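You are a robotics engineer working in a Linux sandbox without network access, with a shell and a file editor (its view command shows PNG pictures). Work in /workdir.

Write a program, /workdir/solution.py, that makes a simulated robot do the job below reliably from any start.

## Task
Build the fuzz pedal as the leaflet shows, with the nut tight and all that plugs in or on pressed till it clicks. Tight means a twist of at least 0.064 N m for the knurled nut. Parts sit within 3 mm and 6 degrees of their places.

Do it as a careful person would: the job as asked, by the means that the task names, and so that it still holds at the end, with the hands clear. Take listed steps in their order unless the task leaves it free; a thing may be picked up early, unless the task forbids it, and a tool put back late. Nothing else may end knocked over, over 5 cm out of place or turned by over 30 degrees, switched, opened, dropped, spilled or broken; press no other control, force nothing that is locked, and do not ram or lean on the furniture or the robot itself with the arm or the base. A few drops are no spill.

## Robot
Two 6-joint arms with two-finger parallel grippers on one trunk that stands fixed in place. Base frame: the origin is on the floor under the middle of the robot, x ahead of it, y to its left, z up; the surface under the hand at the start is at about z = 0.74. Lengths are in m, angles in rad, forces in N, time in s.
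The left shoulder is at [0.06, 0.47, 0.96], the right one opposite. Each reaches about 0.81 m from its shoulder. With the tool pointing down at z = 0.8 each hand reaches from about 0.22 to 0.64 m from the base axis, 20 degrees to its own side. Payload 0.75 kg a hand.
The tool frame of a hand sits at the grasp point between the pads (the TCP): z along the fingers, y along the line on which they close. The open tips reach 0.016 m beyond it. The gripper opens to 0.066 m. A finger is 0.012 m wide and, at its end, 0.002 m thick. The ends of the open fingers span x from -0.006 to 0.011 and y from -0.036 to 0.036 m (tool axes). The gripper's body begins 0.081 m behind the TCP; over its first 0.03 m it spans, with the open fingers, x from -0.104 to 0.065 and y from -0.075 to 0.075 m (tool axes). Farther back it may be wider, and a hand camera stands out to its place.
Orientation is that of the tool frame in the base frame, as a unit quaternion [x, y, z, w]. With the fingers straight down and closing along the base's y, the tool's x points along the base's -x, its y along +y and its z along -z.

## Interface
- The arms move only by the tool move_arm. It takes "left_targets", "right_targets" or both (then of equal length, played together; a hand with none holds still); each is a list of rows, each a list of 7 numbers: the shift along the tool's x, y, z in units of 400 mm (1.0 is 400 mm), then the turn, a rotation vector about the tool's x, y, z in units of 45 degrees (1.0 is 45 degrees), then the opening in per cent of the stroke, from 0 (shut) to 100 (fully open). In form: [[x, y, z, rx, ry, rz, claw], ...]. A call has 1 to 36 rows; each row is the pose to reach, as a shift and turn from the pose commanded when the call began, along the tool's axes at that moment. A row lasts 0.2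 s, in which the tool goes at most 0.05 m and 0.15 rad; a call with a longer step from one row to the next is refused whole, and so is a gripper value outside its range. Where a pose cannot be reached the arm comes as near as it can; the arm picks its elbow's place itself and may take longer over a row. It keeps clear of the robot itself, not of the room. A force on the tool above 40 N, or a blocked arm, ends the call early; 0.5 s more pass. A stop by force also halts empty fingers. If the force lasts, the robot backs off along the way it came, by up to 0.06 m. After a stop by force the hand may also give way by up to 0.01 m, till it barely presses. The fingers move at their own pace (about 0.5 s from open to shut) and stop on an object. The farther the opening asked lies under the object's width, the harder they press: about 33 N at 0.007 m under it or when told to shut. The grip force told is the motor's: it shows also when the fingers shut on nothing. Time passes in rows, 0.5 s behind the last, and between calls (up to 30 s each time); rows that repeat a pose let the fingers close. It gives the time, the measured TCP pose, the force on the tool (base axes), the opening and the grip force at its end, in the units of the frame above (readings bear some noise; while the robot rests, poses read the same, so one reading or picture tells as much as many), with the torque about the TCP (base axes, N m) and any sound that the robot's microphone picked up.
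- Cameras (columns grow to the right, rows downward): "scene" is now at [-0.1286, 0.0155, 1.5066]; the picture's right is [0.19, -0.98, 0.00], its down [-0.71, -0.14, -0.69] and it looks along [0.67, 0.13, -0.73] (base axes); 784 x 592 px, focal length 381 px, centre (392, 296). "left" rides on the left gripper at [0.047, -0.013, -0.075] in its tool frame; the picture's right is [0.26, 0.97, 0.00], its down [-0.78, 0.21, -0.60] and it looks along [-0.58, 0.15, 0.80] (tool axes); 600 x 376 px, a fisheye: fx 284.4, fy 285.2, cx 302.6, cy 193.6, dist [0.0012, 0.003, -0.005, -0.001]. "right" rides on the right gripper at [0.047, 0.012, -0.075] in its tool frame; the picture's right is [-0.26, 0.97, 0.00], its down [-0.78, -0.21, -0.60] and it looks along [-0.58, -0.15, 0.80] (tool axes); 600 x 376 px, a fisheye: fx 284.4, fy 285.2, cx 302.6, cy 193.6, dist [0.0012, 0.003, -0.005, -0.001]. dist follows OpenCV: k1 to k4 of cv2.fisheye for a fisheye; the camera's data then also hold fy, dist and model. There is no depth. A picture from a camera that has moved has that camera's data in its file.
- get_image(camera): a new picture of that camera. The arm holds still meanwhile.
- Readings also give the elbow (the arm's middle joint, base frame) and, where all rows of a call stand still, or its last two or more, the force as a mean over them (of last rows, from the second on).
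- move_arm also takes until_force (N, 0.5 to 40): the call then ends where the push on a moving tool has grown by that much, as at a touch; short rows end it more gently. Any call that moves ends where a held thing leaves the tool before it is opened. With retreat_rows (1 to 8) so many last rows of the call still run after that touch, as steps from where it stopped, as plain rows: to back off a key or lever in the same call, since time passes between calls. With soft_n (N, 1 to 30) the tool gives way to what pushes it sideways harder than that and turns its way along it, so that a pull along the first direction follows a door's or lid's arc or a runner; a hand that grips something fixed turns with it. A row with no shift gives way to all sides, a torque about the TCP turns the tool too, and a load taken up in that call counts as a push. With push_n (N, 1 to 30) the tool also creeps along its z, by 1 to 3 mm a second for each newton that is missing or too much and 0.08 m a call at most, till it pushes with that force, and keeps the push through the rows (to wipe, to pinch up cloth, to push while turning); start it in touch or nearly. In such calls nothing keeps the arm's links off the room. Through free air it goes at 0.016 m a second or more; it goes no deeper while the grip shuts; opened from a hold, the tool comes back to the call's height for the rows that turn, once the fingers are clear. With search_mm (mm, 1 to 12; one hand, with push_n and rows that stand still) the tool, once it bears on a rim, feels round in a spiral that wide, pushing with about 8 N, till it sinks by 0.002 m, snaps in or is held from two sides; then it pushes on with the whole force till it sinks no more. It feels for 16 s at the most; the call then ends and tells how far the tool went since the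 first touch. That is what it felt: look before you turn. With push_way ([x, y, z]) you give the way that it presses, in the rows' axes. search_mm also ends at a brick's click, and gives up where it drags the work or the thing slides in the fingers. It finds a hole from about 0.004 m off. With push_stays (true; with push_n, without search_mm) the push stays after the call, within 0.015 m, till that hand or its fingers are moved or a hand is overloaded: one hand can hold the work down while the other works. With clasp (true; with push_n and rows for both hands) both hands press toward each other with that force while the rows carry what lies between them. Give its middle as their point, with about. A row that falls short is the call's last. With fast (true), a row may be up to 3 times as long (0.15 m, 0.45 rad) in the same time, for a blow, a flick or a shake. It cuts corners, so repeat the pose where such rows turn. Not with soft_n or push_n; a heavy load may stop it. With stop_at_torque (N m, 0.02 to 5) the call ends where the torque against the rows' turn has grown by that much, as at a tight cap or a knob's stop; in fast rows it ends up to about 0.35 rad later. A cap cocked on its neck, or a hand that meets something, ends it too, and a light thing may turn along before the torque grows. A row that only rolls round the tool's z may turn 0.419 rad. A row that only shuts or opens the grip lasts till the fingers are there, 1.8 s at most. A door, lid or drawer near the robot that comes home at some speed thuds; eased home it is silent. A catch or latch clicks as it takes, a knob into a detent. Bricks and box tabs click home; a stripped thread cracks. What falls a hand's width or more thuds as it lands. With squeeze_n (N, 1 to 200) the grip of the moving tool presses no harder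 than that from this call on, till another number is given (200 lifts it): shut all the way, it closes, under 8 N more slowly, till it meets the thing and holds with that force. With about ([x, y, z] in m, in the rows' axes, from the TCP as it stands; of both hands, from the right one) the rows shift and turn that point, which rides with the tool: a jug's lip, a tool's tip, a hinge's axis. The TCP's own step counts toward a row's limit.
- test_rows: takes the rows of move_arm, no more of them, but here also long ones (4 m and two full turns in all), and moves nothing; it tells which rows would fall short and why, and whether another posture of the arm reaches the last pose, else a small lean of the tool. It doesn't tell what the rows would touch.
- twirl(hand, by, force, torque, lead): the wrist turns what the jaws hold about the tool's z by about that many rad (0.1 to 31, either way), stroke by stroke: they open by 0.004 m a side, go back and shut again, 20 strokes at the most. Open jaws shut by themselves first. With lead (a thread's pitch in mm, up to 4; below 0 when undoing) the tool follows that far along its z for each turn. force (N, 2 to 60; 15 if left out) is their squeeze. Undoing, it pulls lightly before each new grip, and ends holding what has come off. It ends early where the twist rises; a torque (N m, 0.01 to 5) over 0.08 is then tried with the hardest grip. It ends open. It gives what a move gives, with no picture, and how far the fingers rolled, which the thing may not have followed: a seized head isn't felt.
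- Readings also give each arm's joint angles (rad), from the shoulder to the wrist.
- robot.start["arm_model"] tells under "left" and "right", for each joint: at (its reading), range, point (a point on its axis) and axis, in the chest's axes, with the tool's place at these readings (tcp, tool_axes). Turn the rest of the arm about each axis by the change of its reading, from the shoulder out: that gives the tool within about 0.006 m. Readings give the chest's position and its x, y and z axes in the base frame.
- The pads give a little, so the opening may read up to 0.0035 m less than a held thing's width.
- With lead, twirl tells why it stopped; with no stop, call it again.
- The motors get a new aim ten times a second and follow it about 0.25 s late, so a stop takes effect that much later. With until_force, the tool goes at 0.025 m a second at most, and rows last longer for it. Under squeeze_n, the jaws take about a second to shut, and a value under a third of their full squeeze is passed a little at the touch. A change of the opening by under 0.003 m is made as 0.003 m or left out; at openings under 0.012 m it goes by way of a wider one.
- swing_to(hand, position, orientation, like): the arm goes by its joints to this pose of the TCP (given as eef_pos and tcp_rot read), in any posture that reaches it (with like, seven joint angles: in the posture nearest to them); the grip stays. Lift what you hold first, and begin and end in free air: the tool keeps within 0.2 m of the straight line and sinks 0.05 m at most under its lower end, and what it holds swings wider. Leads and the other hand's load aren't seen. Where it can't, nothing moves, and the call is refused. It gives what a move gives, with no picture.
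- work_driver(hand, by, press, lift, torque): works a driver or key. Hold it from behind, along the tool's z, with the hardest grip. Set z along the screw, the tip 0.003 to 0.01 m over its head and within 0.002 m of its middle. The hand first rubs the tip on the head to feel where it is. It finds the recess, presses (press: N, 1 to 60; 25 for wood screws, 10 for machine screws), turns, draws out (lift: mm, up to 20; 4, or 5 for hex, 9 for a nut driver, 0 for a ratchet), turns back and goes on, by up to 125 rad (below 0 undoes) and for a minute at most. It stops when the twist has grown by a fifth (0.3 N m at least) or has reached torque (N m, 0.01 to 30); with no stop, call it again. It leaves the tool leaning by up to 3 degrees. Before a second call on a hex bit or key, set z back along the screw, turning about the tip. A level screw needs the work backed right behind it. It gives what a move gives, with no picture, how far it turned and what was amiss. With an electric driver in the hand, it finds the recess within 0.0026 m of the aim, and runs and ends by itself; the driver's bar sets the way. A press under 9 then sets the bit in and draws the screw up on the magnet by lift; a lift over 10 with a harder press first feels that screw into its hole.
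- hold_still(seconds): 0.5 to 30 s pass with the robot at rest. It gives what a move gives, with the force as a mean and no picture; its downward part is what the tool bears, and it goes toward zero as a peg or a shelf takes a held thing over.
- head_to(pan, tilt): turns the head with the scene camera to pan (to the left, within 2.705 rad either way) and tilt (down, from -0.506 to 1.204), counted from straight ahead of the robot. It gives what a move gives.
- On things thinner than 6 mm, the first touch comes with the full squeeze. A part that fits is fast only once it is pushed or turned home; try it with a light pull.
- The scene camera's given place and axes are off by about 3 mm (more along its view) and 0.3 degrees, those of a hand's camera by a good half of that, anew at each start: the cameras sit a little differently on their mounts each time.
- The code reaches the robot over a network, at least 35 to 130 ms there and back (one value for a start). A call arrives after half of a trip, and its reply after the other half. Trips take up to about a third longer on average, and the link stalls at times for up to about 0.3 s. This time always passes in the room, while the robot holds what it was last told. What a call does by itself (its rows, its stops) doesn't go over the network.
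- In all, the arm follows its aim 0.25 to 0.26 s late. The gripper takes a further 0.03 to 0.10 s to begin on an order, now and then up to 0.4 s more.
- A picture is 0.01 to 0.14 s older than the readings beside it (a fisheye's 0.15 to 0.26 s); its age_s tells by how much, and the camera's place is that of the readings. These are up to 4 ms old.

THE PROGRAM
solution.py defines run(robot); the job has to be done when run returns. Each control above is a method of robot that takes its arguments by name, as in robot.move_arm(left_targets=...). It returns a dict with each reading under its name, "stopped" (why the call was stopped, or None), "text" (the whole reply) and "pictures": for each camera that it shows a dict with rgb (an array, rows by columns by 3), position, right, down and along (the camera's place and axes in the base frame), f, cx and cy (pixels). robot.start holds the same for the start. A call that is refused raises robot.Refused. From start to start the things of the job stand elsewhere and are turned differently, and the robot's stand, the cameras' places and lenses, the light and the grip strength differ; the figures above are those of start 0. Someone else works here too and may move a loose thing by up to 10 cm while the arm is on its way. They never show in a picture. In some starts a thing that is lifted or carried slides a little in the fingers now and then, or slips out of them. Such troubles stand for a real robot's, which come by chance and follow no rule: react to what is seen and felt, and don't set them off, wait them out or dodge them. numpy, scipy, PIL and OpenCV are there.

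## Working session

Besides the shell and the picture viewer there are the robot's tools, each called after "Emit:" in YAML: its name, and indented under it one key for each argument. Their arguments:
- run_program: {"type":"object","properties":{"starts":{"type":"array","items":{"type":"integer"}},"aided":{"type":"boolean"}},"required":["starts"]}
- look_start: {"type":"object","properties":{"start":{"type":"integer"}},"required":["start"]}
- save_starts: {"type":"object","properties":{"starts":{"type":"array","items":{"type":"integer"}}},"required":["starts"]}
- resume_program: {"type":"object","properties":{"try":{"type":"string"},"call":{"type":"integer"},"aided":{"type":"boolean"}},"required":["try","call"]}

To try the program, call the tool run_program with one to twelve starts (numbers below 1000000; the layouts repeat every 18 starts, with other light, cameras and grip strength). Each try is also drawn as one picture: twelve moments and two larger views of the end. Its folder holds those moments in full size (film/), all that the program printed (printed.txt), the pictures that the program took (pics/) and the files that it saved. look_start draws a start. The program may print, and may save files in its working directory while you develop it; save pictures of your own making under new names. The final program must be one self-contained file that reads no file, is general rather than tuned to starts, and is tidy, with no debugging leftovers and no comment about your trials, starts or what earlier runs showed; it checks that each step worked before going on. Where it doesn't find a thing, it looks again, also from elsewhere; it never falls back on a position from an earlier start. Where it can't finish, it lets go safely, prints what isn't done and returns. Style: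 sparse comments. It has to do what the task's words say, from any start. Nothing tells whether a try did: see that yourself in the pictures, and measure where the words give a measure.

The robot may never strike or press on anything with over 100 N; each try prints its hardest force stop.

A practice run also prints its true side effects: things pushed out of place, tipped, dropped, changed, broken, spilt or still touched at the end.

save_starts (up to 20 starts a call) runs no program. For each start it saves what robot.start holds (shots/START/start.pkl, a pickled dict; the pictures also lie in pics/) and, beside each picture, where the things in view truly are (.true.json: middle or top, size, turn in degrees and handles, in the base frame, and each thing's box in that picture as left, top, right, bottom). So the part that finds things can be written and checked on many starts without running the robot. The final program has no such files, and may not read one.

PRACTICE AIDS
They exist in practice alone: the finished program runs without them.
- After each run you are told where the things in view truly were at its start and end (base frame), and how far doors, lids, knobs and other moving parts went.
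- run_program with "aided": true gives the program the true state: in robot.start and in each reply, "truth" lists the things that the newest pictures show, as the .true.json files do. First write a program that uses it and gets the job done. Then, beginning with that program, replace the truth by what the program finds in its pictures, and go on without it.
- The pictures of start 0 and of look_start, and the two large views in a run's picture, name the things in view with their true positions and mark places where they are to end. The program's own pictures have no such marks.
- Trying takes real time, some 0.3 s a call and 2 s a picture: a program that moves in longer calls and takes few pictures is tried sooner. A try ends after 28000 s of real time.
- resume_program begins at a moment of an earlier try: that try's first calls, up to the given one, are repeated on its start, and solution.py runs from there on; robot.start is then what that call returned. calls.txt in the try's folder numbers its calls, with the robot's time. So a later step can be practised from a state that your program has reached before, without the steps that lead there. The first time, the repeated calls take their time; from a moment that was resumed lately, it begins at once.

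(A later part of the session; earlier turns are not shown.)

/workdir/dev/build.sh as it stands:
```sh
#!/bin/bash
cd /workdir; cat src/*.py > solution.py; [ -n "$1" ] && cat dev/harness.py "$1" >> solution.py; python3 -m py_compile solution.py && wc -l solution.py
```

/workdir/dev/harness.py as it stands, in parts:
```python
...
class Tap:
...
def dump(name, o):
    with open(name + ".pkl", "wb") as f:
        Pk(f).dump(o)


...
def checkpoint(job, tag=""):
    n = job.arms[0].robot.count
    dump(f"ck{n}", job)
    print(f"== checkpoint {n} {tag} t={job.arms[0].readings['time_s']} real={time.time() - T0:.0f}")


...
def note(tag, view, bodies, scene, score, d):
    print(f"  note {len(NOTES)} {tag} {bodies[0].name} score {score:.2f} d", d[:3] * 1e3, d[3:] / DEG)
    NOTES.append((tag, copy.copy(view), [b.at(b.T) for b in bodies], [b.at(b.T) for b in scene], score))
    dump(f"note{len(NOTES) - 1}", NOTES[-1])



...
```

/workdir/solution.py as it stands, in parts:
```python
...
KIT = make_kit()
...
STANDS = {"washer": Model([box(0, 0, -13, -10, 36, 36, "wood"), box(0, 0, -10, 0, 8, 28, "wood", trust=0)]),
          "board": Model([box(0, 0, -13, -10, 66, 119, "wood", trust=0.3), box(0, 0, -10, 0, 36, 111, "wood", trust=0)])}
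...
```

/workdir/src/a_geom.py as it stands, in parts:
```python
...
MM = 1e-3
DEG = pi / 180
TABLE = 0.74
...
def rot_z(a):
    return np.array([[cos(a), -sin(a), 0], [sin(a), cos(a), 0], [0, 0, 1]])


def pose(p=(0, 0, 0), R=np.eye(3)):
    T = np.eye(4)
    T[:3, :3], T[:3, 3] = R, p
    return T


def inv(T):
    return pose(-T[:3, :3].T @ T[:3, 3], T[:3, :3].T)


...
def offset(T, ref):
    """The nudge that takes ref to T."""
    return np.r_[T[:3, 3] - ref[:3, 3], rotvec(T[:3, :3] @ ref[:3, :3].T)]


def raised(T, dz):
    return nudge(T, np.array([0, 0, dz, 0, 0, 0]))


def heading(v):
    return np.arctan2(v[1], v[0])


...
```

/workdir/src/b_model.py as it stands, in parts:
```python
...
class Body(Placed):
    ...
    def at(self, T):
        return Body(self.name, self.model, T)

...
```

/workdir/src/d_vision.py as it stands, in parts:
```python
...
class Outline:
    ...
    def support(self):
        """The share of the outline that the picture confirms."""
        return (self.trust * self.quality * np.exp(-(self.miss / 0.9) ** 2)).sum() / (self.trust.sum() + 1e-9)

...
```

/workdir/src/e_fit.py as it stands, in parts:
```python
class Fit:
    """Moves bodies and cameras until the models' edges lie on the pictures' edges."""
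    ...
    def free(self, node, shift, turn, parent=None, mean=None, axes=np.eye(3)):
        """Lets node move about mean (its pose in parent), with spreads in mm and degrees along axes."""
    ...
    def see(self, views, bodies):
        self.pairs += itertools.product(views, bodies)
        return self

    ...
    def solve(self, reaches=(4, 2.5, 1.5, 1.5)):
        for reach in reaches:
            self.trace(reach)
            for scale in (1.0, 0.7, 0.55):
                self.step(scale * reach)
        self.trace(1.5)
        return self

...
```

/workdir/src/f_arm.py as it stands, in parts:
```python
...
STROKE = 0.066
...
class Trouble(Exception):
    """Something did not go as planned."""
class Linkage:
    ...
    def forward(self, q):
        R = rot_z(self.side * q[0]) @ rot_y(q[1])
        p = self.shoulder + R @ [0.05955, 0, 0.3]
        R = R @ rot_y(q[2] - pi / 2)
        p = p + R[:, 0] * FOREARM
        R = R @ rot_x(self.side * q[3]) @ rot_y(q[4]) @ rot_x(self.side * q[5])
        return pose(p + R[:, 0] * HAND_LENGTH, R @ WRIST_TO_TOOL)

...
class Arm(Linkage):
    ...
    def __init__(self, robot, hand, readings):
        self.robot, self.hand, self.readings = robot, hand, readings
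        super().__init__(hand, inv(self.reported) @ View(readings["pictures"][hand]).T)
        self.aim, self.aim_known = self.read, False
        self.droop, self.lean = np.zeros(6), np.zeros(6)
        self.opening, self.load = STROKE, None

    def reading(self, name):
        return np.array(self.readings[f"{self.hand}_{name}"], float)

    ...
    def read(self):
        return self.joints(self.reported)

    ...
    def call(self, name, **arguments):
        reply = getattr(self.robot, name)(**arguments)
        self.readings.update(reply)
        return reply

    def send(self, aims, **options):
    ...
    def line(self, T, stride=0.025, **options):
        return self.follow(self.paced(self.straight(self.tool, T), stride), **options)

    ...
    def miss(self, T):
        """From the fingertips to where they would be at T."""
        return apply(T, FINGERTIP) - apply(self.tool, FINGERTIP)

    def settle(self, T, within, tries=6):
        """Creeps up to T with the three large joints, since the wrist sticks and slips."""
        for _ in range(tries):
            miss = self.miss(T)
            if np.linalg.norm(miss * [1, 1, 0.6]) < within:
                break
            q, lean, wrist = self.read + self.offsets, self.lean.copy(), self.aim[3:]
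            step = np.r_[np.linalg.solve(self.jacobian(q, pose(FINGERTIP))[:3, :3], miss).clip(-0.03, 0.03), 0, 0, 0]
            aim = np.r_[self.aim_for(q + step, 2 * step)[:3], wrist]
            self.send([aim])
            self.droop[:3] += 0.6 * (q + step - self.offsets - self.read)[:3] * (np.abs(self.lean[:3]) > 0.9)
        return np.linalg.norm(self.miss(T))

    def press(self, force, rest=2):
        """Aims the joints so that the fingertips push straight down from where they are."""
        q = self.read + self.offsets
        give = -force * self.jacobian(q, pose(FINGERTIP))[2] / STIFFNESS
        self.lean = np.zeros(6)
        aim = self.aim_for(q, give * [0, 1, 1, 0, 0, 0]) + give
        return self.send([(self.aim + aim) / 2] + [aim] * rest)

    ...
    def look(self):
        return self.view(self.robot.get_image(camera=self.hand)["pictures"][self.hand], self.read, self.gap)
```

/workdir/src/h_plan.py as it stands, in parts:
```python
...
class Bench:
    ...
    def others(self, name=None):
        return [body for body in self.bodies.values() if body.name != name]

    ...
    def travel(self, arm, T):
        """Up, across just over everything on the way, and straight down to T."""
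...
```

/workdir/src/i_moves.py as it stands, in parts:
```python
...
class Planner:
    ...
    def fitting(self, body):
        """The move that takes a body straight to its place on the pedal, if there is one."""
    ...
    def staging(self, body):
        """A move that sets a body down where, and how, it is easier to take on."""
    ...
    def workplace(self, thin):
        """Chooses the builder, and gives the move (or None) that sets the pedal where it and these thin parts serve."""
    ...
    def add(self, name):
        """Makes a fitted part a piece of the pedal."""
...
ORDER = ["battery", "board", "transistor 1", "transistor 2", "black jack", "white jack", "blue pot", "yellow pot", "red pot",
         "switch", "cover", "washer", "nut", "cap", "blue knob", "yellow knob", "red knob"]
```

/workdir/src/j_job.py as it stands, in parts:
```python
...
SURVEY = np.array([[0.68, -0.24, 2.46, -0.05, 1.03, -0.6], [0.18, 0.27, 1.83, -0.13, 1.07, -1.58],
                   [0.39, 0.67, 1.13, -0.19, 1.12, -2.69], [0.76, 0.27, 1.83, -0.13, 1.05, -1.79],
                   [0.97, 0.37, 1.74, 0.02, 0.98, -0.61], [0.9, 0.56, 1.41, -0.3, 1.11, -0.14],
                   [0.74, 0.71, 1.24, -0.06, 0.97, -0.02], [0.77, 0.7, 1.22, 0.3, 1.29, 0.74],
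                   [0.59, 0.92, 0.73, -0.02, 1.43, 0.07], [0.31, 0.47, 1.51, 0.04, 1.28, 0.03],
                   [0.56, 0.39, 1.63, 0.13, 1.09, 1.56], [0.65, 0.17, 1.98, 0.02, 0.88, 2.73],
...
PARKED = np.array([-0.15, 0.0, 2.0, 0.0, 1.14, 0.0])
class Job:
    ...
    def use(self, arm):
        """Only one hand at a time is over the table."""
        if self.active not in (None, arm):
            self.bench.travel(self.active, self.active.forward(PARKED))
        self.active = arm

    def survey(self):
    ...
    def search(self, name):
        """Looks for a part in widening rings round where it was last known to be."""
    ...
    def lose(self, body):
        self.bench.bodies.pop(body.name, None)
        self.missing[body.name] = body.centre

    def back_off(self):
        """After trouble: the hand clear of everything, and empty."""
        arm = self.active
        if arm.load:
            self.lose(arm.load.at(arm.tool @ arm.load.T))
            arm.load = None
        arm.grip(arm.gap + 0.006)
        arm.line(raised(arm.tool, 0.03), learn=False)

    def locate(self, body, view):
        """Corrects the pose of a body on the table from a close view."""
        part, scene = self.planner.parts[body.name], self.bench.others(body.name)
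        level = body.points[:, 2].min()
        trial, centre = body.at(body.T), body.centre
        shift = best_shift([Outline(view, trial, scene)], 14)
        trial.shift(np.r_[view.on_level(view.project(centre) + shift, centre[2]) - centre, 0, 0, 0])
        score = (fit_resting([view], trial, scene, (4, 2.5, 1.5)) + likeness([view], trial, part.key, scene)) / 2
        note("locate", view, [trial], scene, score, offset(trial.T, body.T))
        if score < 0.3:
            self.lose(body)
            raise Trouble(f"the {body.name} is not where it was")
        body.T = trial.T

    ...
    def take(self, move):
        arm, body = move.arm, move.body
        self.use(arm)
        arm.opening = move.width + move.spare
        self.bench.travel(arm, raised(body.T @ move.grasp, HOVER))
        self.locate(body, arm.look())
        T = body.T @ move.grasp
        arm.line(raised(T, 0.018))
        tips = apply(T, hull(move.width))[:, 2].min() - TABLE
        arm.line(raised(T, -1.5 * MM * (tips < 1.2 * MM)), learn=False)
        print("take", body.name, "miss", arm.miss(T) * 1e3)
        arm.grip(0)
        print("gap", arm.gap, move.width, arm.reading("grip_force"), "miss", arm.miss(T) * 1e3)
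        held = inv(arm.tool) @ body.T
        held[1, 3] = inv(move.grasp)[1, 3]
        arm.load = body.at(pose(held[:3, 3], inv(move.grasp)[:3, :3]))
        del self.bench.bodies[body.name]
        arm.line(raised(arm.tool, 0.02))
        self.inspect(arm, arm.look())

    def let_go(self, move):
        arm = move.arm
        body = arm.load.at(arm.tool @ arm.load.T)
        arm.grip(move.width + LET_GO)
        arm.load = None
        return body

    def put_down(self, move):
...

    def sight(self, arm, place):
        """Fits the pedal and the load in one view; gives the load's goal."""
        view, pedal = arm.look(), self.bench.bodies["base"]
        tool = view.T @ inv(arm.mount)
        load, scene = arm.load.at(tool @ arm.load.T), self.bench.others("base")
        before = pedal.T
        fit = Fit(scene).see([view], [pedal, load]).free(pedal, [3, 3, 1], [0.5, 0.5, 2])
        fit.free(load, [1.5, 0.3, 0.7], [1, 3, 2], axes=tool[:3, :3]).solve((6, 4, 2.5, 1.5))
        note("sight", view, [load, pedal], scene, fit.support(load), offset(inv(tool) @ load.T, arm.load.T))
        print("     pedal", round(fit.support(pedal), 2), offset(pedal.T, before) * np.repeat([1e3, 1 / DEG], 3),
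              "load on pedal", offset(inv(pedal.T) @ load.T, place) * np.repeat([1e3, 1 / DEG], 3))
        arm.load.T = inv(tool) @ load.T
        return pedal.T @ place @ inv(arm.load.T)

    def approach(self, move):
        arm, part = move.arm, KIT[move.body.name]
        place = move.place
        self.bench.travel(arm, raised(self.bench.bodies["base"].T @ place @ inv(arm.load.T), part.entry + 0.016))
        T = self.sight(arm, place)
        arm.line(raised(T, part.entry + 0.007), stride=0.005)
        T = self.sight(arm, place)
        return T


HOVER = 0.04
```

```bash
cd /workdir && cat dev/lay.py dev/L2.py dev/notes.py dev/film.py dev/raw.py; ls runs cache shots | head -80
```

```text
import json,glob,numpy as np
def truth(n):
    T={}
    for c in('scene','left','right'):
        for t in json.load(open(f'/workdir/shots/{n}/pics/000_{c}.true.json'))['things']:
            T[(t['name'],tuple(t['centre']))]=t
    return list(T.values())
if __name__=='__main__':
    import cv2
    ims=[]
    col={'red':(0,0,255),'yellow':(0,200,230),'blue':(255,60,0),'white':(200,200,200),'black':(0,0,0),'cover':(0,120,255),'base':(120,120,120),'board':(0,110,0),'battery':(160,120,0),'transistor':(30,110,150),'foot':(160,0,120),'nut':(60,60,60),'washer':(220,170,220),'topper':(0,220,0)}
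    for n in range(18):
        im=np.full((290,440,3),255,'u1'); P=lambda p:(220-p[1]*500,(0.76-p[0])*500)
        for s in(-1,1): cv2.circle(im,tuple(int(v) for v in P((.06,.47*s))),int(.595*500),(220,220,220),1)
        T=truth(n)
        for t in T:
            c=[v for k,v in col.items() if k in t['name']][0]
            w,l=t['size'][:2]
            if t['tilt']>45: w=t['size'][2]
            a=np.radians(t['yaw']); R=np.array([[np.cos(a),-np.sin(a)],[np.sin(a),np.cos(a)]])
            pts=np.array([[-1,-1],[1,-1],[1,1],[-1,1]])*[w/2,l/2]@R.T+t['centre'][:2]
            cv2.fillPoly(im,[np.int32([P(p) for p in pts])],c)
            if l>.1: cv2.circle(im,tuple(int(v) for v in P(R@[0,l/2-.01]+t['centre'][:2])),3,(255,255,255),-1)
        cv2.putText(im,f'{n} ({len(T)})',(3,15),0,.5,(0,0,0)); cv2.rectangle(im,(0,0),(439,289),(0,0,0))
        ims.append(im)
    ims+=[ims[0]*0]*2
    cv2.imwrite('/workdir/pics/m.png',np.vstack([np.hstack(ims[i:i+4]) for i in range(0,20,4)]))
import pickle,json,sys,time,os,glob
for f in sorted(glob.glob('/workdir/src/*.py')): exec(compile(open(f).read(),f,'exec'))
np.set_printoptions(precision=2,suppress=True,linewidth=200)
def draw(view,outs=(),s=3,box_=None,gamma=.8):
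    im=cv2.resize((255*(np.clip(view.raw*view.balance,0,255)[:,:,::-1]/255)**gamma).astype('u1'),None,fx=s,fy=s,interpolation=cv2.INTER_CUBIC)
    for o in outs:
        if o.view is not view: continue
        for i,uv in enumerate(o.uv):
            good=o.quality[i]*np.exp(-(o.miss[i]/.9)**2)>.4 if hasattr(o,'miss') else 1
            cv2.circle(im,tuple(((uv+.5)*s*16-8).astype(int)),12,(255,255,0) if good else (255,0,255),-1,cv2.LINE_AA,4)
    if box_ is not None:
        (cx,cy),w,h=box_; M=np.float32([[1,0,w/2-cx*s],[0,1,h/2-cy*s]]); im=cv2.warpAffine(im,M,(w,h))
    return im
def text(im,t,y=14): cv2.putText(im,t,(2,y),0,.45,(0,0,0),3); cv2.putText(im,t,(2,y),0,.45,(255,255,255)); return im
def sheet(ims,n,name='m'):
    ims=list(ims)
    while len(ims)%n: ims.append(ims[0]*0)
    cv2.imwrite(f'/workdir/pics/{name}.png',np.vstack([np.hstack(ims[i:i+n]) for i in range(0,len(ims),n)]))
def toolT(r,h): return pose(r[h+'_eef_pos'],Rotation.from_quat(r[h+'_tcp_rot']).as_matrix())
def short(n): return n.replace('pedal ','').replace('circuit ','').replace(' socket','').replace('potentiometer','pot').replace('foot ','').replace('switch washer','washer').replace('knurled ','').replace('switch topper','cap')
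def truths(things):
    out={}
    for t in things:
        n=short(t['name']); k='transistor 1' if n=='transistor' else n
        if k not in KIT: continue
        R=rot_z(t['yaw']*DEG+(pi if n=='white jack' else 0))@rot_y(t['tilt']*DEG)
        T=pose(np.array(t['centre'])-R@KIT[k].model.centre,R)
        if t['tilt']==0: T[2,3]=t['foot_top_z'][0]
        out[(n,tuple(t['centre']))]=(k,T)
    return list(out.values())
NOM={'left':pose([0.04705, -0.01248, -0.07482],rot([-0.54407, -0.41858, 1.26354])),'right':pose([0.04716, 0.01247, -0.07579],rot([-0.4485, -0.58223, 1.75981]))}
def loadsurvey(run):
    P=[x for x in pickle.load(open(f'/workdir/runs/{run}/survey.pkl','rb')) if x[0]!='scene']
    A={h:Linkage(h,NOM[h]) for h in HANDS}; V=[]; things=[]
    for c,p,r in P:
        k=sum(v.arm is A[c] for v in V)
        V.append(A[c].view(p,A[c].joints(View(p).T@inv(NOM[c])),.066*({10:.55,11:.22}.get(k,1)))); things+=r.get('truth',[])
    return A,V,truths(things)
RUNS=['008_start3','008_start6','008_start8']+[f'009_start{n}' for n in range(101,107)]
exec(open('/workdir/dev/L2.py').read()); exec(open('/workdir/dev/harness.py').read())
def panel(run,k,s=3,w=450,plain=False):
    tag,view,bodies,scene,score=load(f'/workdir/runs/{run}/note{k}.pkl')
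    O=[Outline(view,b,scene+bodies) for b in bodies]
    for o in O:
        if len(o.uv): o.match(1.5)
    if s==0: s=float(np.clip(w*.42*np.linalg.norm(bodies[0].centre-view.T[:3,3])/285/max(bodies[0].model.radius,.022),.9,4))
    return text(draw(view,[] if plain else O,s,(view.project(bodies[0].centre),w,w)),f'{k} {tag} {bodies[0].name} {score:.2f}')
if __name__=='__main__':
    run=glob.glob(f'/workdir/runs/{sys.argv[1]}*')[0].split('/')[-1]
    ks=sys.argv[2:]
    w=400 if len(ks)>6 else 520
    sheet([panel(run,int(k.rstrip('p')),0,w,k.endswith('p')) for k in ks],4 if len(ks)>6 else min(3,len(ks)))
import cv2,glob,numpy as np,sys
fs=sorted(glob.glob(f'/workdir/runs/{sys.argv[1]}*/film/*'))
fs=[fs[int(i)] for i in sys.argv[2:]] if sys.argv[2:] else fs
ims=[]
for f in fs:
    im=cv2.imread(f)[140:320,190:430]
    im=cv2.resize(im,(400,300),interpolation=cv2.INTER_CUBIC); cv2.putText(im,f.split('/')[-1],(2,14),0,.45,(0,255,255)); ims.append(im)
while len(ims)%4: ims.append(ims[0]*0)
cv2.imwrite('/workdir/pics/m.png',np.vstack([np.hstack(ims[i:i+4]) for i in range(0,len(ims),4)]))
exec(open('/workdir/dev/notes.py').read().split("if __name__")[0])
run=glob.glob(f'/workdir/runs/{sys.argv[1]}*')[0].split('/')[-1]
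ims=[]
for k in sys.argv[2:]:
    tag,view,bodies,scene,score=load(f'/workdir/runs/{run}/note{k}.pkl')
    ims.append(text(draw(view,[],float(os.environ.get("S",2.2)),(view.project(bodies[0].centre),800,600)),f'{k} {tag}'))
sheet(ims,2)
cache:
009_start101
009_start102
009_start103

runs:
002_start0
003_start0
004_start0
005_start0
006_start0
007_start0
008_start3
008_start6
008_start8
009_start101
009_start102
009_start103
009_start104
009_start105
009_start106
010_start0
011_start0
012_start0
013_start0
014_start0
015_start0
016_start0
017_start0
018_start0
019_start0
020_start0

shots:
0
1
10
11
12
13
14
15
16
17
2
3
4
5
6
7
8
9
```

View /workdir/start0/pics/000_scene.png

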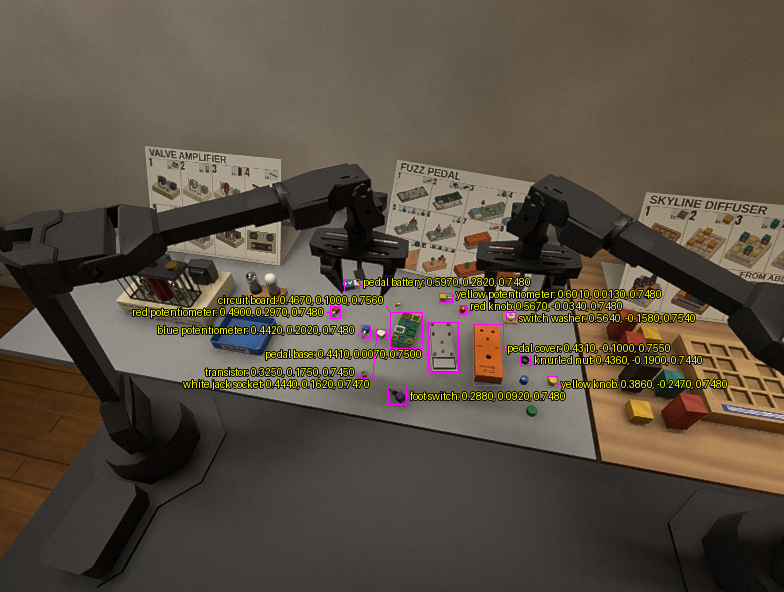

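```bash
cd /workdir && python3 dev/lay.py
```

```text
(no output)
```

View /workdir/pics/m.png

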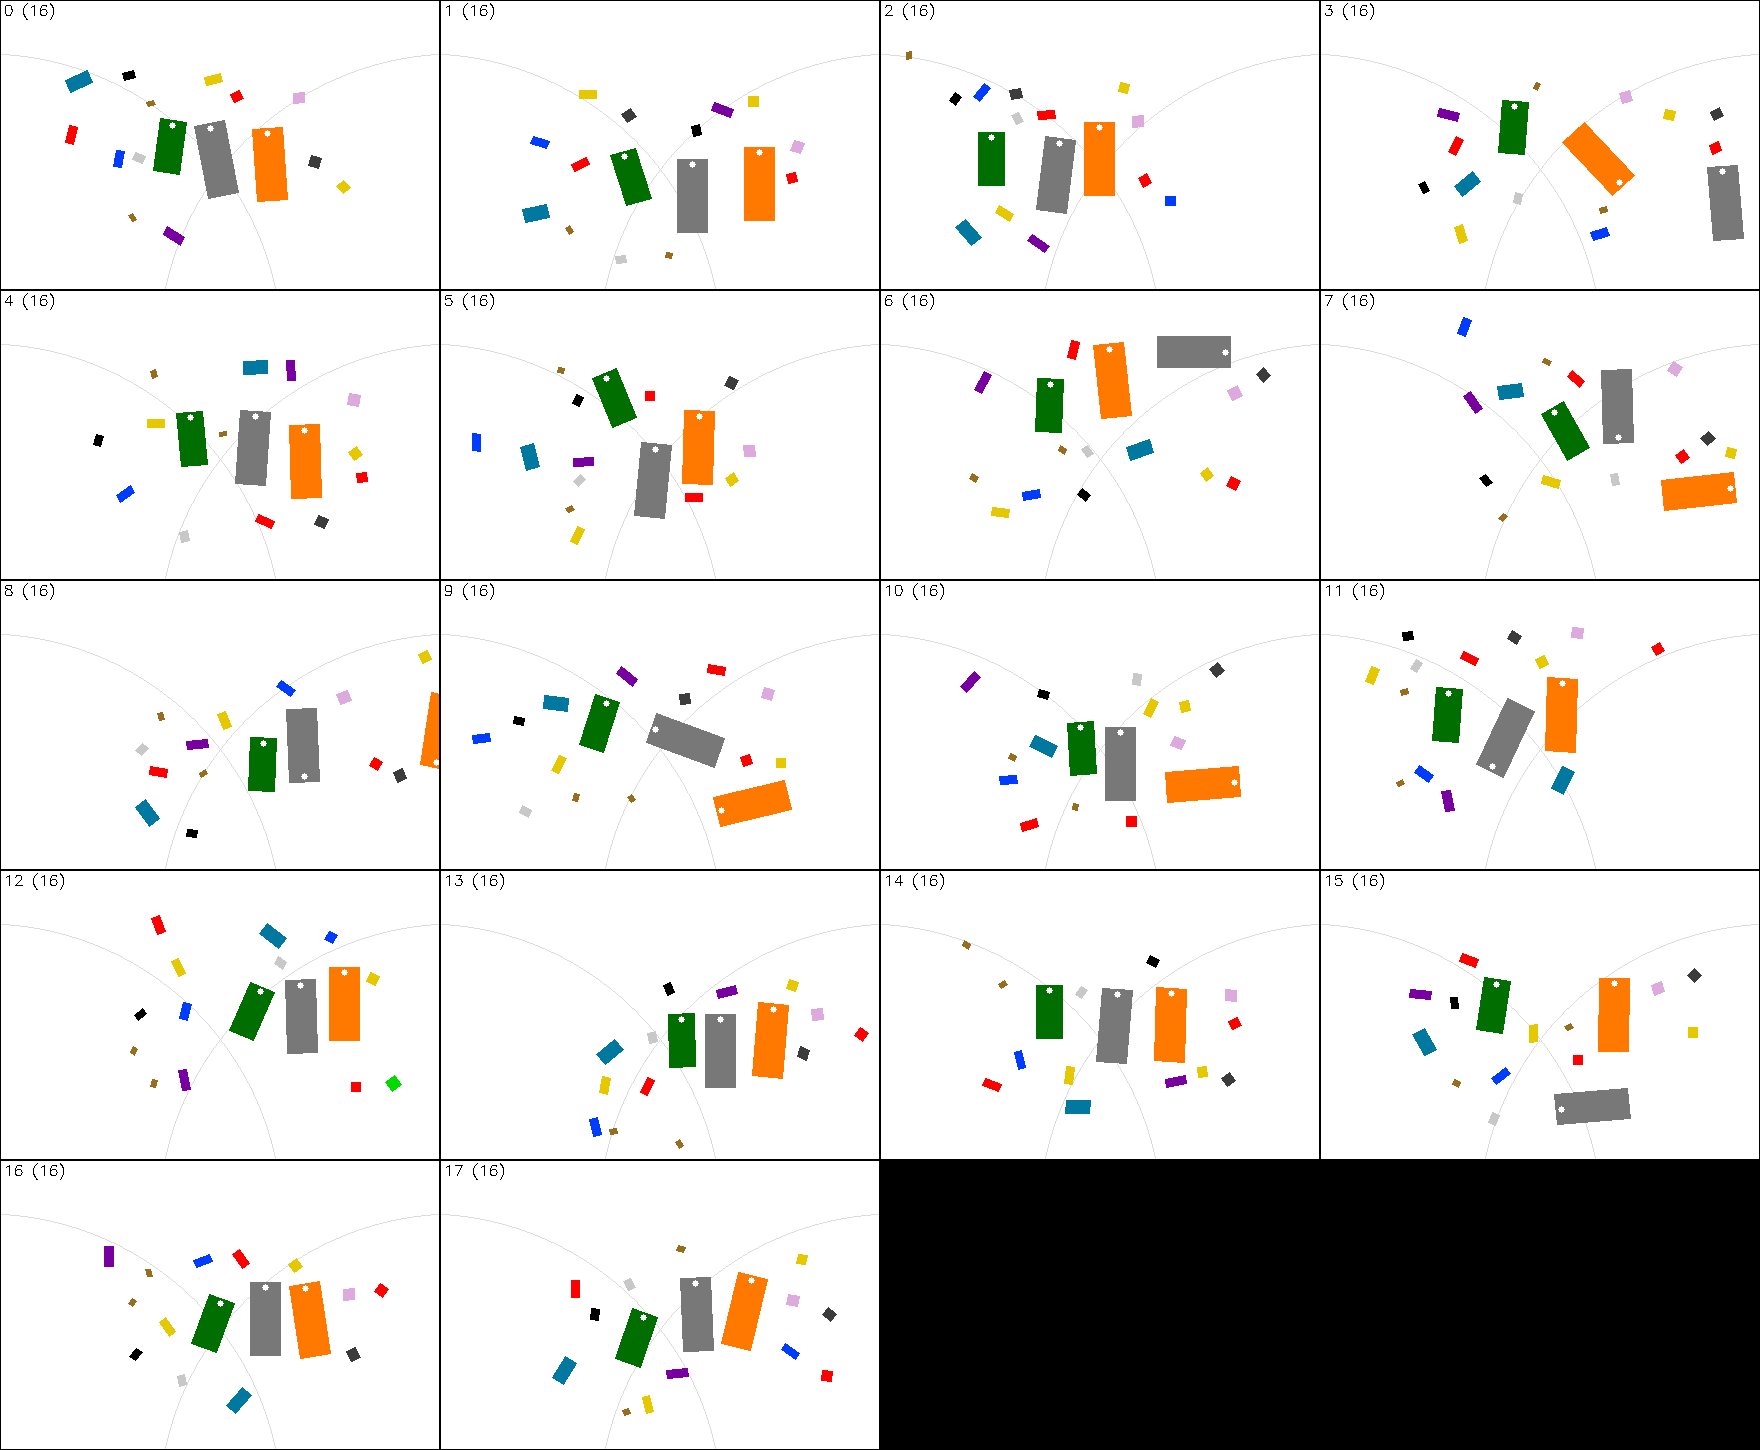

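```bash
cd /workdir && grep -n "heard" runs/020_start0/printed.txt | head; sed -n 1,200p runs/020_start0/printed.txt | cut -c1-200 | grep -E "TRY|PRESS|take|gap|put" | head -60
```

```text
32:   [111 move_arm] heard: snap
51:   [135 move_arm] heard: snap
90:   [183 move_arm] heard: snap
workplace left [0.34 0.05] 75.0 gap 0.020221213980868014 [0.55 0.64] 1
take base miss [-0.75 -1.   -0.57]
gap 0.035 0.0358 33.1 miss [-0.74 -0.55 -0.51]
put [-0.89 -0.23 -0.2 ] [-2.6  6.5  3.8]
take battery miss [0.69 0.81 0.81]
gap 0.0471 0.048 32.7 miss [1.22 0.17 1.43]
put [-1.52 -0.41  1.29] [-5.4  1.7  0.8]
take battery miss [-0.72 -0.31 -0.23]
gap 0.0248 0.026000000000000002 33.2 miss [-2.35  0.51 -0.1 ]
TRY (0, 0) above [ 1.24 -2.64  8.44] down [ 0.78 -3.37  4.96] [-1.6  0.4  6.9] press5 [ 0.78 -3.37  4.96] [ 2.3 -3.5  9.8]
TRY (0, 0) above [-1.01 -0.87  6.4 ] down [ 0.08 -1.15  2.69] [-5.7  8.1  5.1] press5 [-0.25 -0.07  0.57] [ 0.3 -1.7  6.2]
PRESS 10 [0.13 0.22 0.48] [ 0.4 -3.1 10.6]
PRESS 15 [0.14 0.24 0.38] [ 1.1 -1.8 14.9]
PRESS 20 [ 0.03  0.04 -0.62] [ 2.7 -5.2 19.7]
PRESS 25 [ 0.1   0.14 -0.68] [-0.4 -1.5 24. ]
PRESS 30 [ 0.12 -0.08 -1.36] [ 2.1 -3.7 30.1]
take board miss [ 0.29 -0.37  0.29]
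gap 0.0512 0.052000000000000005 33.0 miss [ 0.36 -0.57  0.58]
TRY (0, 0) above [-0.44  0.27  7.3 ] down [ 0.05 -0.21  2.14] [-0.6 -0.4  7.9] press5 [ 0.16 -0.21  1.95] [ 1.8 -4.1 10. ]
PRESS 10 [ 0.38 -0.58  1.91] [ 2.4 -0.9 13.6]
PRESS 15 [ 0.26 -0.52  1.82] [ 3.4 -3.3 16.8]
PRESS 20 [-0.16 -0.83  0.74] [ 2.9 -3.6 17.7]
PRESS 25 [-0.19 -0.88  0.65] [ 3.8 -3.  25.7]
PRESS 30 [ 0.05 -0.74 -1.22] [ 6.1 -5.4 26.9]
take white jack miss [-1.05  1.53 -0.26]
gap 0.0139 0.015 32.9 miss [-1.79  0.31  0.16]
TRY (2, 0) above [0.11 0.76 4.87] down [ 1.58 -0.87  1.83] [-2.1  2.4 10.7] press5 [ 1.45 -0.82  1.83] [-0.1  1.7 10.5]
TRY (0, 1.5) above [ 2.28 -0.12  8.33] down [0.89 0.44 2.2 ] [ 1.  -1.5  8.4] press5 [0.94 0.3  2.02] [ 1.8 -1.8 10.9]
TRY (-1.2, 0) above [-0.85 -1.23  7.11] down [-0.85 -1.29  3.03] [-3.7  5.5  7.9] press5 [-0.96 -0.81  1.95] [ 0.2 -0.3 10. ]
TRY (0, -1) above [-0.04  0.28  4.82] down [ 0.64 -0.33  2.07] [-2.8  7.8  6.7] press5 [ 0.84 -0.28  1.77] [ 0.2 -0.4 11.8]
TRY (0, 0) above [ 0.19 -0.97  6.9 ] down [0.23 0.08 2.04] [-3.1  2.9  7.8] press5 [0.29 0.09 2.08] [-0.7  0.3 10.4]
PRESS 10 [ 1.02 -0.01  2.33] [ 1.2 -1.3 14.1]
PRESS 15 [0.9  0.17 1.44] [ 2.5 -2.8 17.5]
PRESS 20 [0.91 0.12 1.36] [ 0.6  0.3 22.7]
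PRESS 25 [ 1.   -0.    1.26] [ 2.7 -2.2 31.4]
PRESS 30 [ 1.   -0.    1.26] [ 1.5 -2.5 33.2]
```

```bash
cd /workdir && cp -r src src_old1 && python3 - <<'E'
import re
s=open('src/f_arm.py').read()
s=s.replace("""        self.opening, self.load = STROKE, None
""","""        self.opening, self.load, self.clicked = STROKE, None, False
""")
s=s.replace("""        self.readings.update(reply)
        return reply""","""        self.readings.update(reply)
        self.clicked |= any(line.startswith("heard") and ("snap" in line or "click" in line) for line in reply["text"].splitlines())
        return reply""")
s=s.replace("q, lean, wrist = self.read + self.offsets, self.lean.copy(), self.aim[3:]","q, wrist = self.read + self.offsets, self.aim[3:]")
open('src/f_arm.py','w').write(s)

s=open('src/j_job.py').read()
a=s.index("    def back_off(self):"); b=s.index("    def locate(self")
s=s[:a]+'''    def back_off(self):
        """After trouble: the hand clear of everything, and empty."""
        arm = self.active
        if arm.load and abs(arm.gap - self.move.width) < 3 * MM:
            arm.line(raised(arm.tool, 0.02), learn=False)
            self.move.goal = self.move.body.T
            self.put_down(self.move)
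        elif arm.load:
            self.lose(arm.load.at(arm.tool @ arm.load.T))
            arm.load = None
        else:
            arm.line(raised(arm.tool, 0.03), learn=False)

'''+s[b:]
s=s.replace("""        arm, body = move.arm, move.body
        self.use(arm)""","""        arm, body, self.move = move.arm, move.body, move
        self.use(arm)""")
a=s.index("    def sight(self"); 
s=s[:a]+'''    def sight(self, arm, place):
        """Fits the pedal and the load in one view; gives the tool's goal."""
        view, pedal = arm.look(), self.bench.bodies["base"]
        tool = view.T @ inv(arm.mount)
        load, scene = arm.load.at(tool @ arm.load.T), self.bench.others("base")
        before = pedal.T
        flat = pose([*pedal.T[:2, 3], TABLE], rot_z(heading(pedal.T[:, 0])))
        fit = Fit(scene).see([view], [pedal, load]).free(pedal, [3, 3, 1], [0.5, 0.5, 2], mean=flat)
        fit.free(load, [1.5, 0.3, 0.7], [1, 3, 2], axes=tool[:3, :3]).solve((6, 4, 2.5, 1.5))
        note("sight", view, [load, pedal], scene, fit.support(load), offset(inv(tool) @ load.T, arm.load.T))
        print("     pedal", round(fit.support(pedal), 2), offset(pedal.T, before) * np.repeat([1e3, 1 / DEG], 3),
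              "load on pedal", offset(inv(pedal.T) @ load.T, place) * np.repeat([1e3, 1 / DEG], 3))
        arm.load.T = inv(tool) @ load.T
        return pedal.T @ place @ inv(arm.load.T)

    def enter(self, arm, place, entry, drop=0.0):
        """Lowers the load into its place from just above; gives the tool's goal."""
        T = self.sight(arm, place)
        arm.line(raised(T, entry + 0.003), stride=0.003)
        a = arm.miss(T)
        arm.settle(raised(T, entry + 0.003), 0.7 * MM, 4)
        b = arm.miss(T)
        arm.line(raised(T, drop - 0.001), stride=0.002, learn=False)
        print("ENTER", -a * 1e3, -b * 1e3, -arm.miss(T) * 1e3, arm.reading("ft_force"))
        return T

    def install(self, move):
        arm, name = move.arm, move.body.name
        part, place = KIT[name], inv(self.bench.bodies["base"].T) @ move.goal
        self.bench.travel(arm, raised(move.goal @ inv(arm.load.T), part.entry + 0.016))
        arm.line(raised(self.sight(arm, place), part.entry + 0.008), stride=0.005)
        arm.clicked = False
        for attempt in range(4):
            T = self.enter(arm, place, part.entry)
            if name in ("washer", "nut"):
                break
            for force in (8, 14, 20, 26):
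                if arm.clicked or -arm.miss(T)[2] > part.entry + 0.5 * MM and force > 8:
                    break
                arm.press(force)
                print("PRESS", force, -arm.miss(T) * 1e3, arm.reading("ft_force"))
            if arm.clicked or name == "cover" and -arm.miss(T)[2] < 2.5 * MM:
                break
            self.sight(arm, place)
            arm.line(raised(T, part.entry + 0.008), stride=0.004, learn=False)
        else:
            raise Trouble(f"the {name} does not go in")
        arm.press(1)
        self.sight(arm, place)
        if name == "nut":
            self.screw(arm, T)
        self.let_go(move)
        arm.line(raised(arm.tool, 0.03), learn=False)
        self.planner.add(name)

    def screw(self, arm, T):
        for i in range(3):
            reply = arm.call("twirl", hand=arm.hand, by=25, force=15, torque=0.1, lead=1.0)
            print("TWIRL", -arm.miss(T) * 1e3, arm.reading("ft_force"), arm.reading("moment"))
            arm.aim, arm.aim_known, arm.opening = arm.read, False, arm.gap
            note("twirled", arm.look(), [self.bench.bodies["base"]], [], 0, np.zeros(6))

    def fit(self, name):
        for _ in range(10):
            try:
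                for lost in list(self.missing):
                    self.search(lost)
                body = self.bench.bodies[name]
                move = self.planner.fitting(body)
                if move:
                    self.take(move)
                    return self.install(move)
                move = self.planner.staging(body)
                if not move:
                    raise RuntimeError("no plan")
                self.take(move)
                self.put_down(move)
            except Trouble as trouble:
                print("TROUBLE", trouble)
                self.back_off()
        raise Trouble(f"the {name} is not fitted")


HOVER = 0.04
'''
open('src/j_job.py','w').write(s)
E
cat > dev/x8.py <<'E'
def run(robot):
    job=Job(Tap(robot)); job.survey(); job.views=None; P=job.planner
    checkpoint(job,'survey')
    m=P.workplace(list(STANDS))
    if m: job.take(m); job.put_down(m)
    for name in ORDER:
        print('=====',name)
        job.fit(name)
        checkpoint(job,name)
    job.use(None)
E
dev/build.sh dev/x8.py
```

```text
1793 solution.py
```

Emit:
run_program:
  starts: [14]

```text
start 14: the program crashed; ended at 95 s after 59 calls; force stops 0; side effects: none; picture: runs/021_start14/film.png
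truly, at the start (base frame, m): pedal base middle [0.448, -0.029, 0.75], turned -95.0 degrees; pedal cover middle [0.45, -0.141, 0.755], turned -92.0 degrees; switch washer middle [0.509, -0.262, 0.754], turned -95.0 degrees; circuit board middle [0.476, 0.102, 0.756], turned -90.0 degrees; pedal battery middle [0.286, 0.044, 0.748], turned -92.0 degrees; transistor middle [0.531, 0.194, 0.745], turned 131.0 degrees; transistor middle [0.61, 0.267, 0.745], turned 57.0 degrees; white jack socket middle [0.515, 0.037, 0.747], turned -37.0 degrees; black jack socket middle [0.577, -0.106, 0.747], turned -117.0 degrees; red potentiometer middle [0.33, 0.216, 0.748], turned -110.0 degrees; yellow potentiometer middle [0.349, 0.061, 0.748], turned 174.0 degrees; blue potentiometer middle [0.38, 0.16, 0.748], turned -167.0 degrees; foot switch middle [0.337, -0.152, 0.748], turned -78.0 degrees; knurled nut middle [0.341, -0.257, 0.744], turned 126.0 degrees; red knob middle [0.453, -0.27, 0.748], turned -64.0 degrees; yellow knob middle [0.356, -0.205, 0.748], turned -82.0 degrees
truly, at the end (base frame, m): pedal base middle [0.448, -0.029, 0.75], turned -95.0 degrees; pedal cover middle [0.45, -0.141, 0.755], turned -92.0 degrees; switch washer middle [0.509, -0.262, 0.754], turned -95.0 degrees; circuit board middle [0.476, 0.102, 0.756], turned -90.0 degrees; pedal battery middle [0.286, 0.044, 0.748], turned -92.0 degrees; transistor middle [0.531, 0.194, 0.745], turned 131.0 degrees; transistor middle [0.61, 0.267, 0.745], turned 57.0 degrees; white jack socket middle [0.515, 0.037, 0.747], turned -37.0 degrees; black jack socket middle [0.577, -0.106, 0.747], turned -117.0 degrees; red potentiometer middle [0.33, 0.216, 0.748], turned -110.0 degrees; yellow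 potentiometer middle [0.349, 0.061, 0.748], turned 174.0 degrees; blue potentiometer middle [0.38, 0.16, 0.748], turned -167.0 degrees; foot switch middle [0.337, -0.152, 0.748], turned -78.0 degrees; knurled nut middle [0.341, -0.257, 0.744], turned 126.0 degrees; red knob middle [0.453, -0.27, 0.748], turned -64.0 degrees; yellow knob middle [0.356, -0.205, 0.748], turned -82.0 degrees
Traceback (most recent call last):
  File "solution.py", line 1785, in run
    job=Job(Tap(robot)); job.survey(); job.views=None; P=job.planner
                         ~~~~~~~~~~^^
  File "solution.py", line 1474, in survey
    self.bench.bodies[f"{name} stand"] = Body(f"{name} stand", model, self.bench.bodies[name].T)
                                                                      ~~~~~~~~~~~~~~~~~^^^^^^
KeyError: 'washer'
```

```bash
cd /workdir && cat dev/tsurvey.py dev/e7.py; ls runs/021_start14 runs/021_start14/pics | head -30; du -sh runs; df -h . | tail -1
```

```text
exec(open('/workdir/dev/L2.py').read())
def survey(run,verbose=True):
    A,V,TR=loadsurvey(run); t0=time.time()
    for h,a in A.items():
        own=[v for v in V if v.arm is a]; a.balance=balance_colours(own)
        for v in own: a.refresh(v)
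        a.mount=fit_mount([v for v in own if v.gap>.06][:6])
        for v in own: a.refresh(v); del v.clear
    V=[v for v in V if v.gap>.06]
    t1=time.time(); calibrate_roughly(V); t2=time.time(); print('rough',[a.offsets*1000 for a in A.values()])
    F=find_parts(V,KIT,[]); t3=time.time()
    f=calibrate_finely(V,[b for s,b in F.values() if s>.3]); print('fine ',[a.offsets*1000 for a in A.values()],'times',np.diff([t0,t1,t2,t3,time.time()]))
    R=np.array([offset(v.T,v.arm.camera(v.read)) for v in V])*1000; print('view residual rms',R.std(0))
    D=[]
    for n,(s,b) in F.items():
        c=[T for k,T in TR if k==n.replace('2','1')]
        if c: T=min(c,key=lambda T:np.linalg.norm(T[:3,3]-b.T[:3,3])); D.append((b.centre-apply(T,b.model.centre))*1000)
    common=np.median(D,0); print('common',common)
    out=[]
    for n in KIT:
        if n not in F: out.append(f'{n}: MISSING'); continue
        s,b=F[n]; c=[T for k,T in TR if k==n.replace('2','1')]
        if not c: out.append(f'{n} {s:.2f} (no truth)'); continue
        T=min(c,key=lambda T:np.linalg.norm(T[:3,3]-b.T[:3,3])); d=(b.centre-apply(T,b.model.centre))*1000-common
        ang=angle_between(b.T[:3,2],T[:3,2])/DEG; yaw=wrap(heading(b.T[:3,1])-heading(T[:3,1]))/DEG if T[2,2]>.9 and KIT[n].turns and 'knob' not in n else 0
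        bad=np.linalg.norm(d)>4 or ang>8 or abs(yaw)>8
        out.append(f'{n} {s:.2f}'+(f' BAD {d} {ang:.0f} {yaw:.0f}' if bad else f' {np.linalg.norm(d):.1f}'))
    print('; '.join(out))
    return A,V,F,f,TR
if __name__=='__main__':
    for run in (sys.argv[1:] or RUNS): print(run); survey(run)
POSES=[(.30,.30,150,30,.25),(.31,.14,-130,28,.25),(.32,-.01,-75,38,.26),(.46,-.01,-45,42,.26),(.60,.03,-35,48,.28),(.48,.13,15,35,.23),(.62,.19,-20,42,.27),(.58,.33,-5,42,.28),(.44,.30,70,32,.25),(.42,.20,-95,30,.22)]
def run(robot):
    A={h:Arm(robot,h) for h in HANDS}; log=[]
    def pic(c):
        o=robot.get_image(camera=c); log.append((c,o['pictures'][c],{k:v for k,v in o.items() if k not in('pictures','text')}))
    park={h:a.joints(pose([.36,-.42*a.side,1.0],DOWN)) for h,a in A.items()}
    for h,a in A.items(): a.go(park[h])
    for h,a in A.items():
        s=-a.side
        for x,y,head,slant,dist in POSES:
            q=a.look([x,y*s,TABLE],head*s*DEG,slant*DEG,dist)
            if not a.ok(q): print('skip',h,x,y,q); continue
            if np.abs(q-a.cmd).max()>1: a.go(a.cmd+[0,-.12,0,0,0,0]); a.go(q+[0,-.12,0,0,0,0])
            a.go(q); pic(h)
        for g in(55.,22.,100.):
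            robot.move_arm(**{h+'_targets':[[0,0,0,0,0,0,g]]*2})
            if g<99: pic(h)
        a.go(a.cmd+[0,-.15,0,0,0,0]); a.go(park[h])
    pickle.dump(log,open('survey.pkl','wb'))
runs/021_start14:
calls.txt
film
film.png
log.pkl
pics
printed.txt
solution.py

runs/021_start14/pics:
000_left.json
000_left.png
000_right.json
000_right.png
000_scene.json
000_scene.png
010_left.json
010_left.png
013_left.json
013_left.png
015_left.json
015_left.png
018_left.json
018_left.png
020_left.json
020_left.png
023_left.json
023_left.png
025_left.json
025_left.png
712M	runs
/dev/vda        252G  2.2G   79G   3% /
```

```bash
cd /workdir && cat > dev/x9.py <<'E'
def run(robot):
    job=Job(robot); out=[]; things={}
    for arm in job.arms: job.bench.travel(arm,arm.forward(PARKED))
    for arm in job.arms:
        job.use(arm)
        for q in SURVEY:
            job.bench.travel(arm,arm.forward(q))
            r=robot.get_image(camera=arm.hand)
            out.append((arm.hand,r['pictures'][arm.hand],arm.read,arm.gap))
            for t in r.get('truth',[]): things[t['name'],tuple(t['centre'])]=t
    pickle.dump((out,{a.hand:a.mount for a in job.arms},list(things.values())),open('survey.pkl','wb'))
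E
dev/build.sh dev/x9.py
```

```text
1794 solution.py
```

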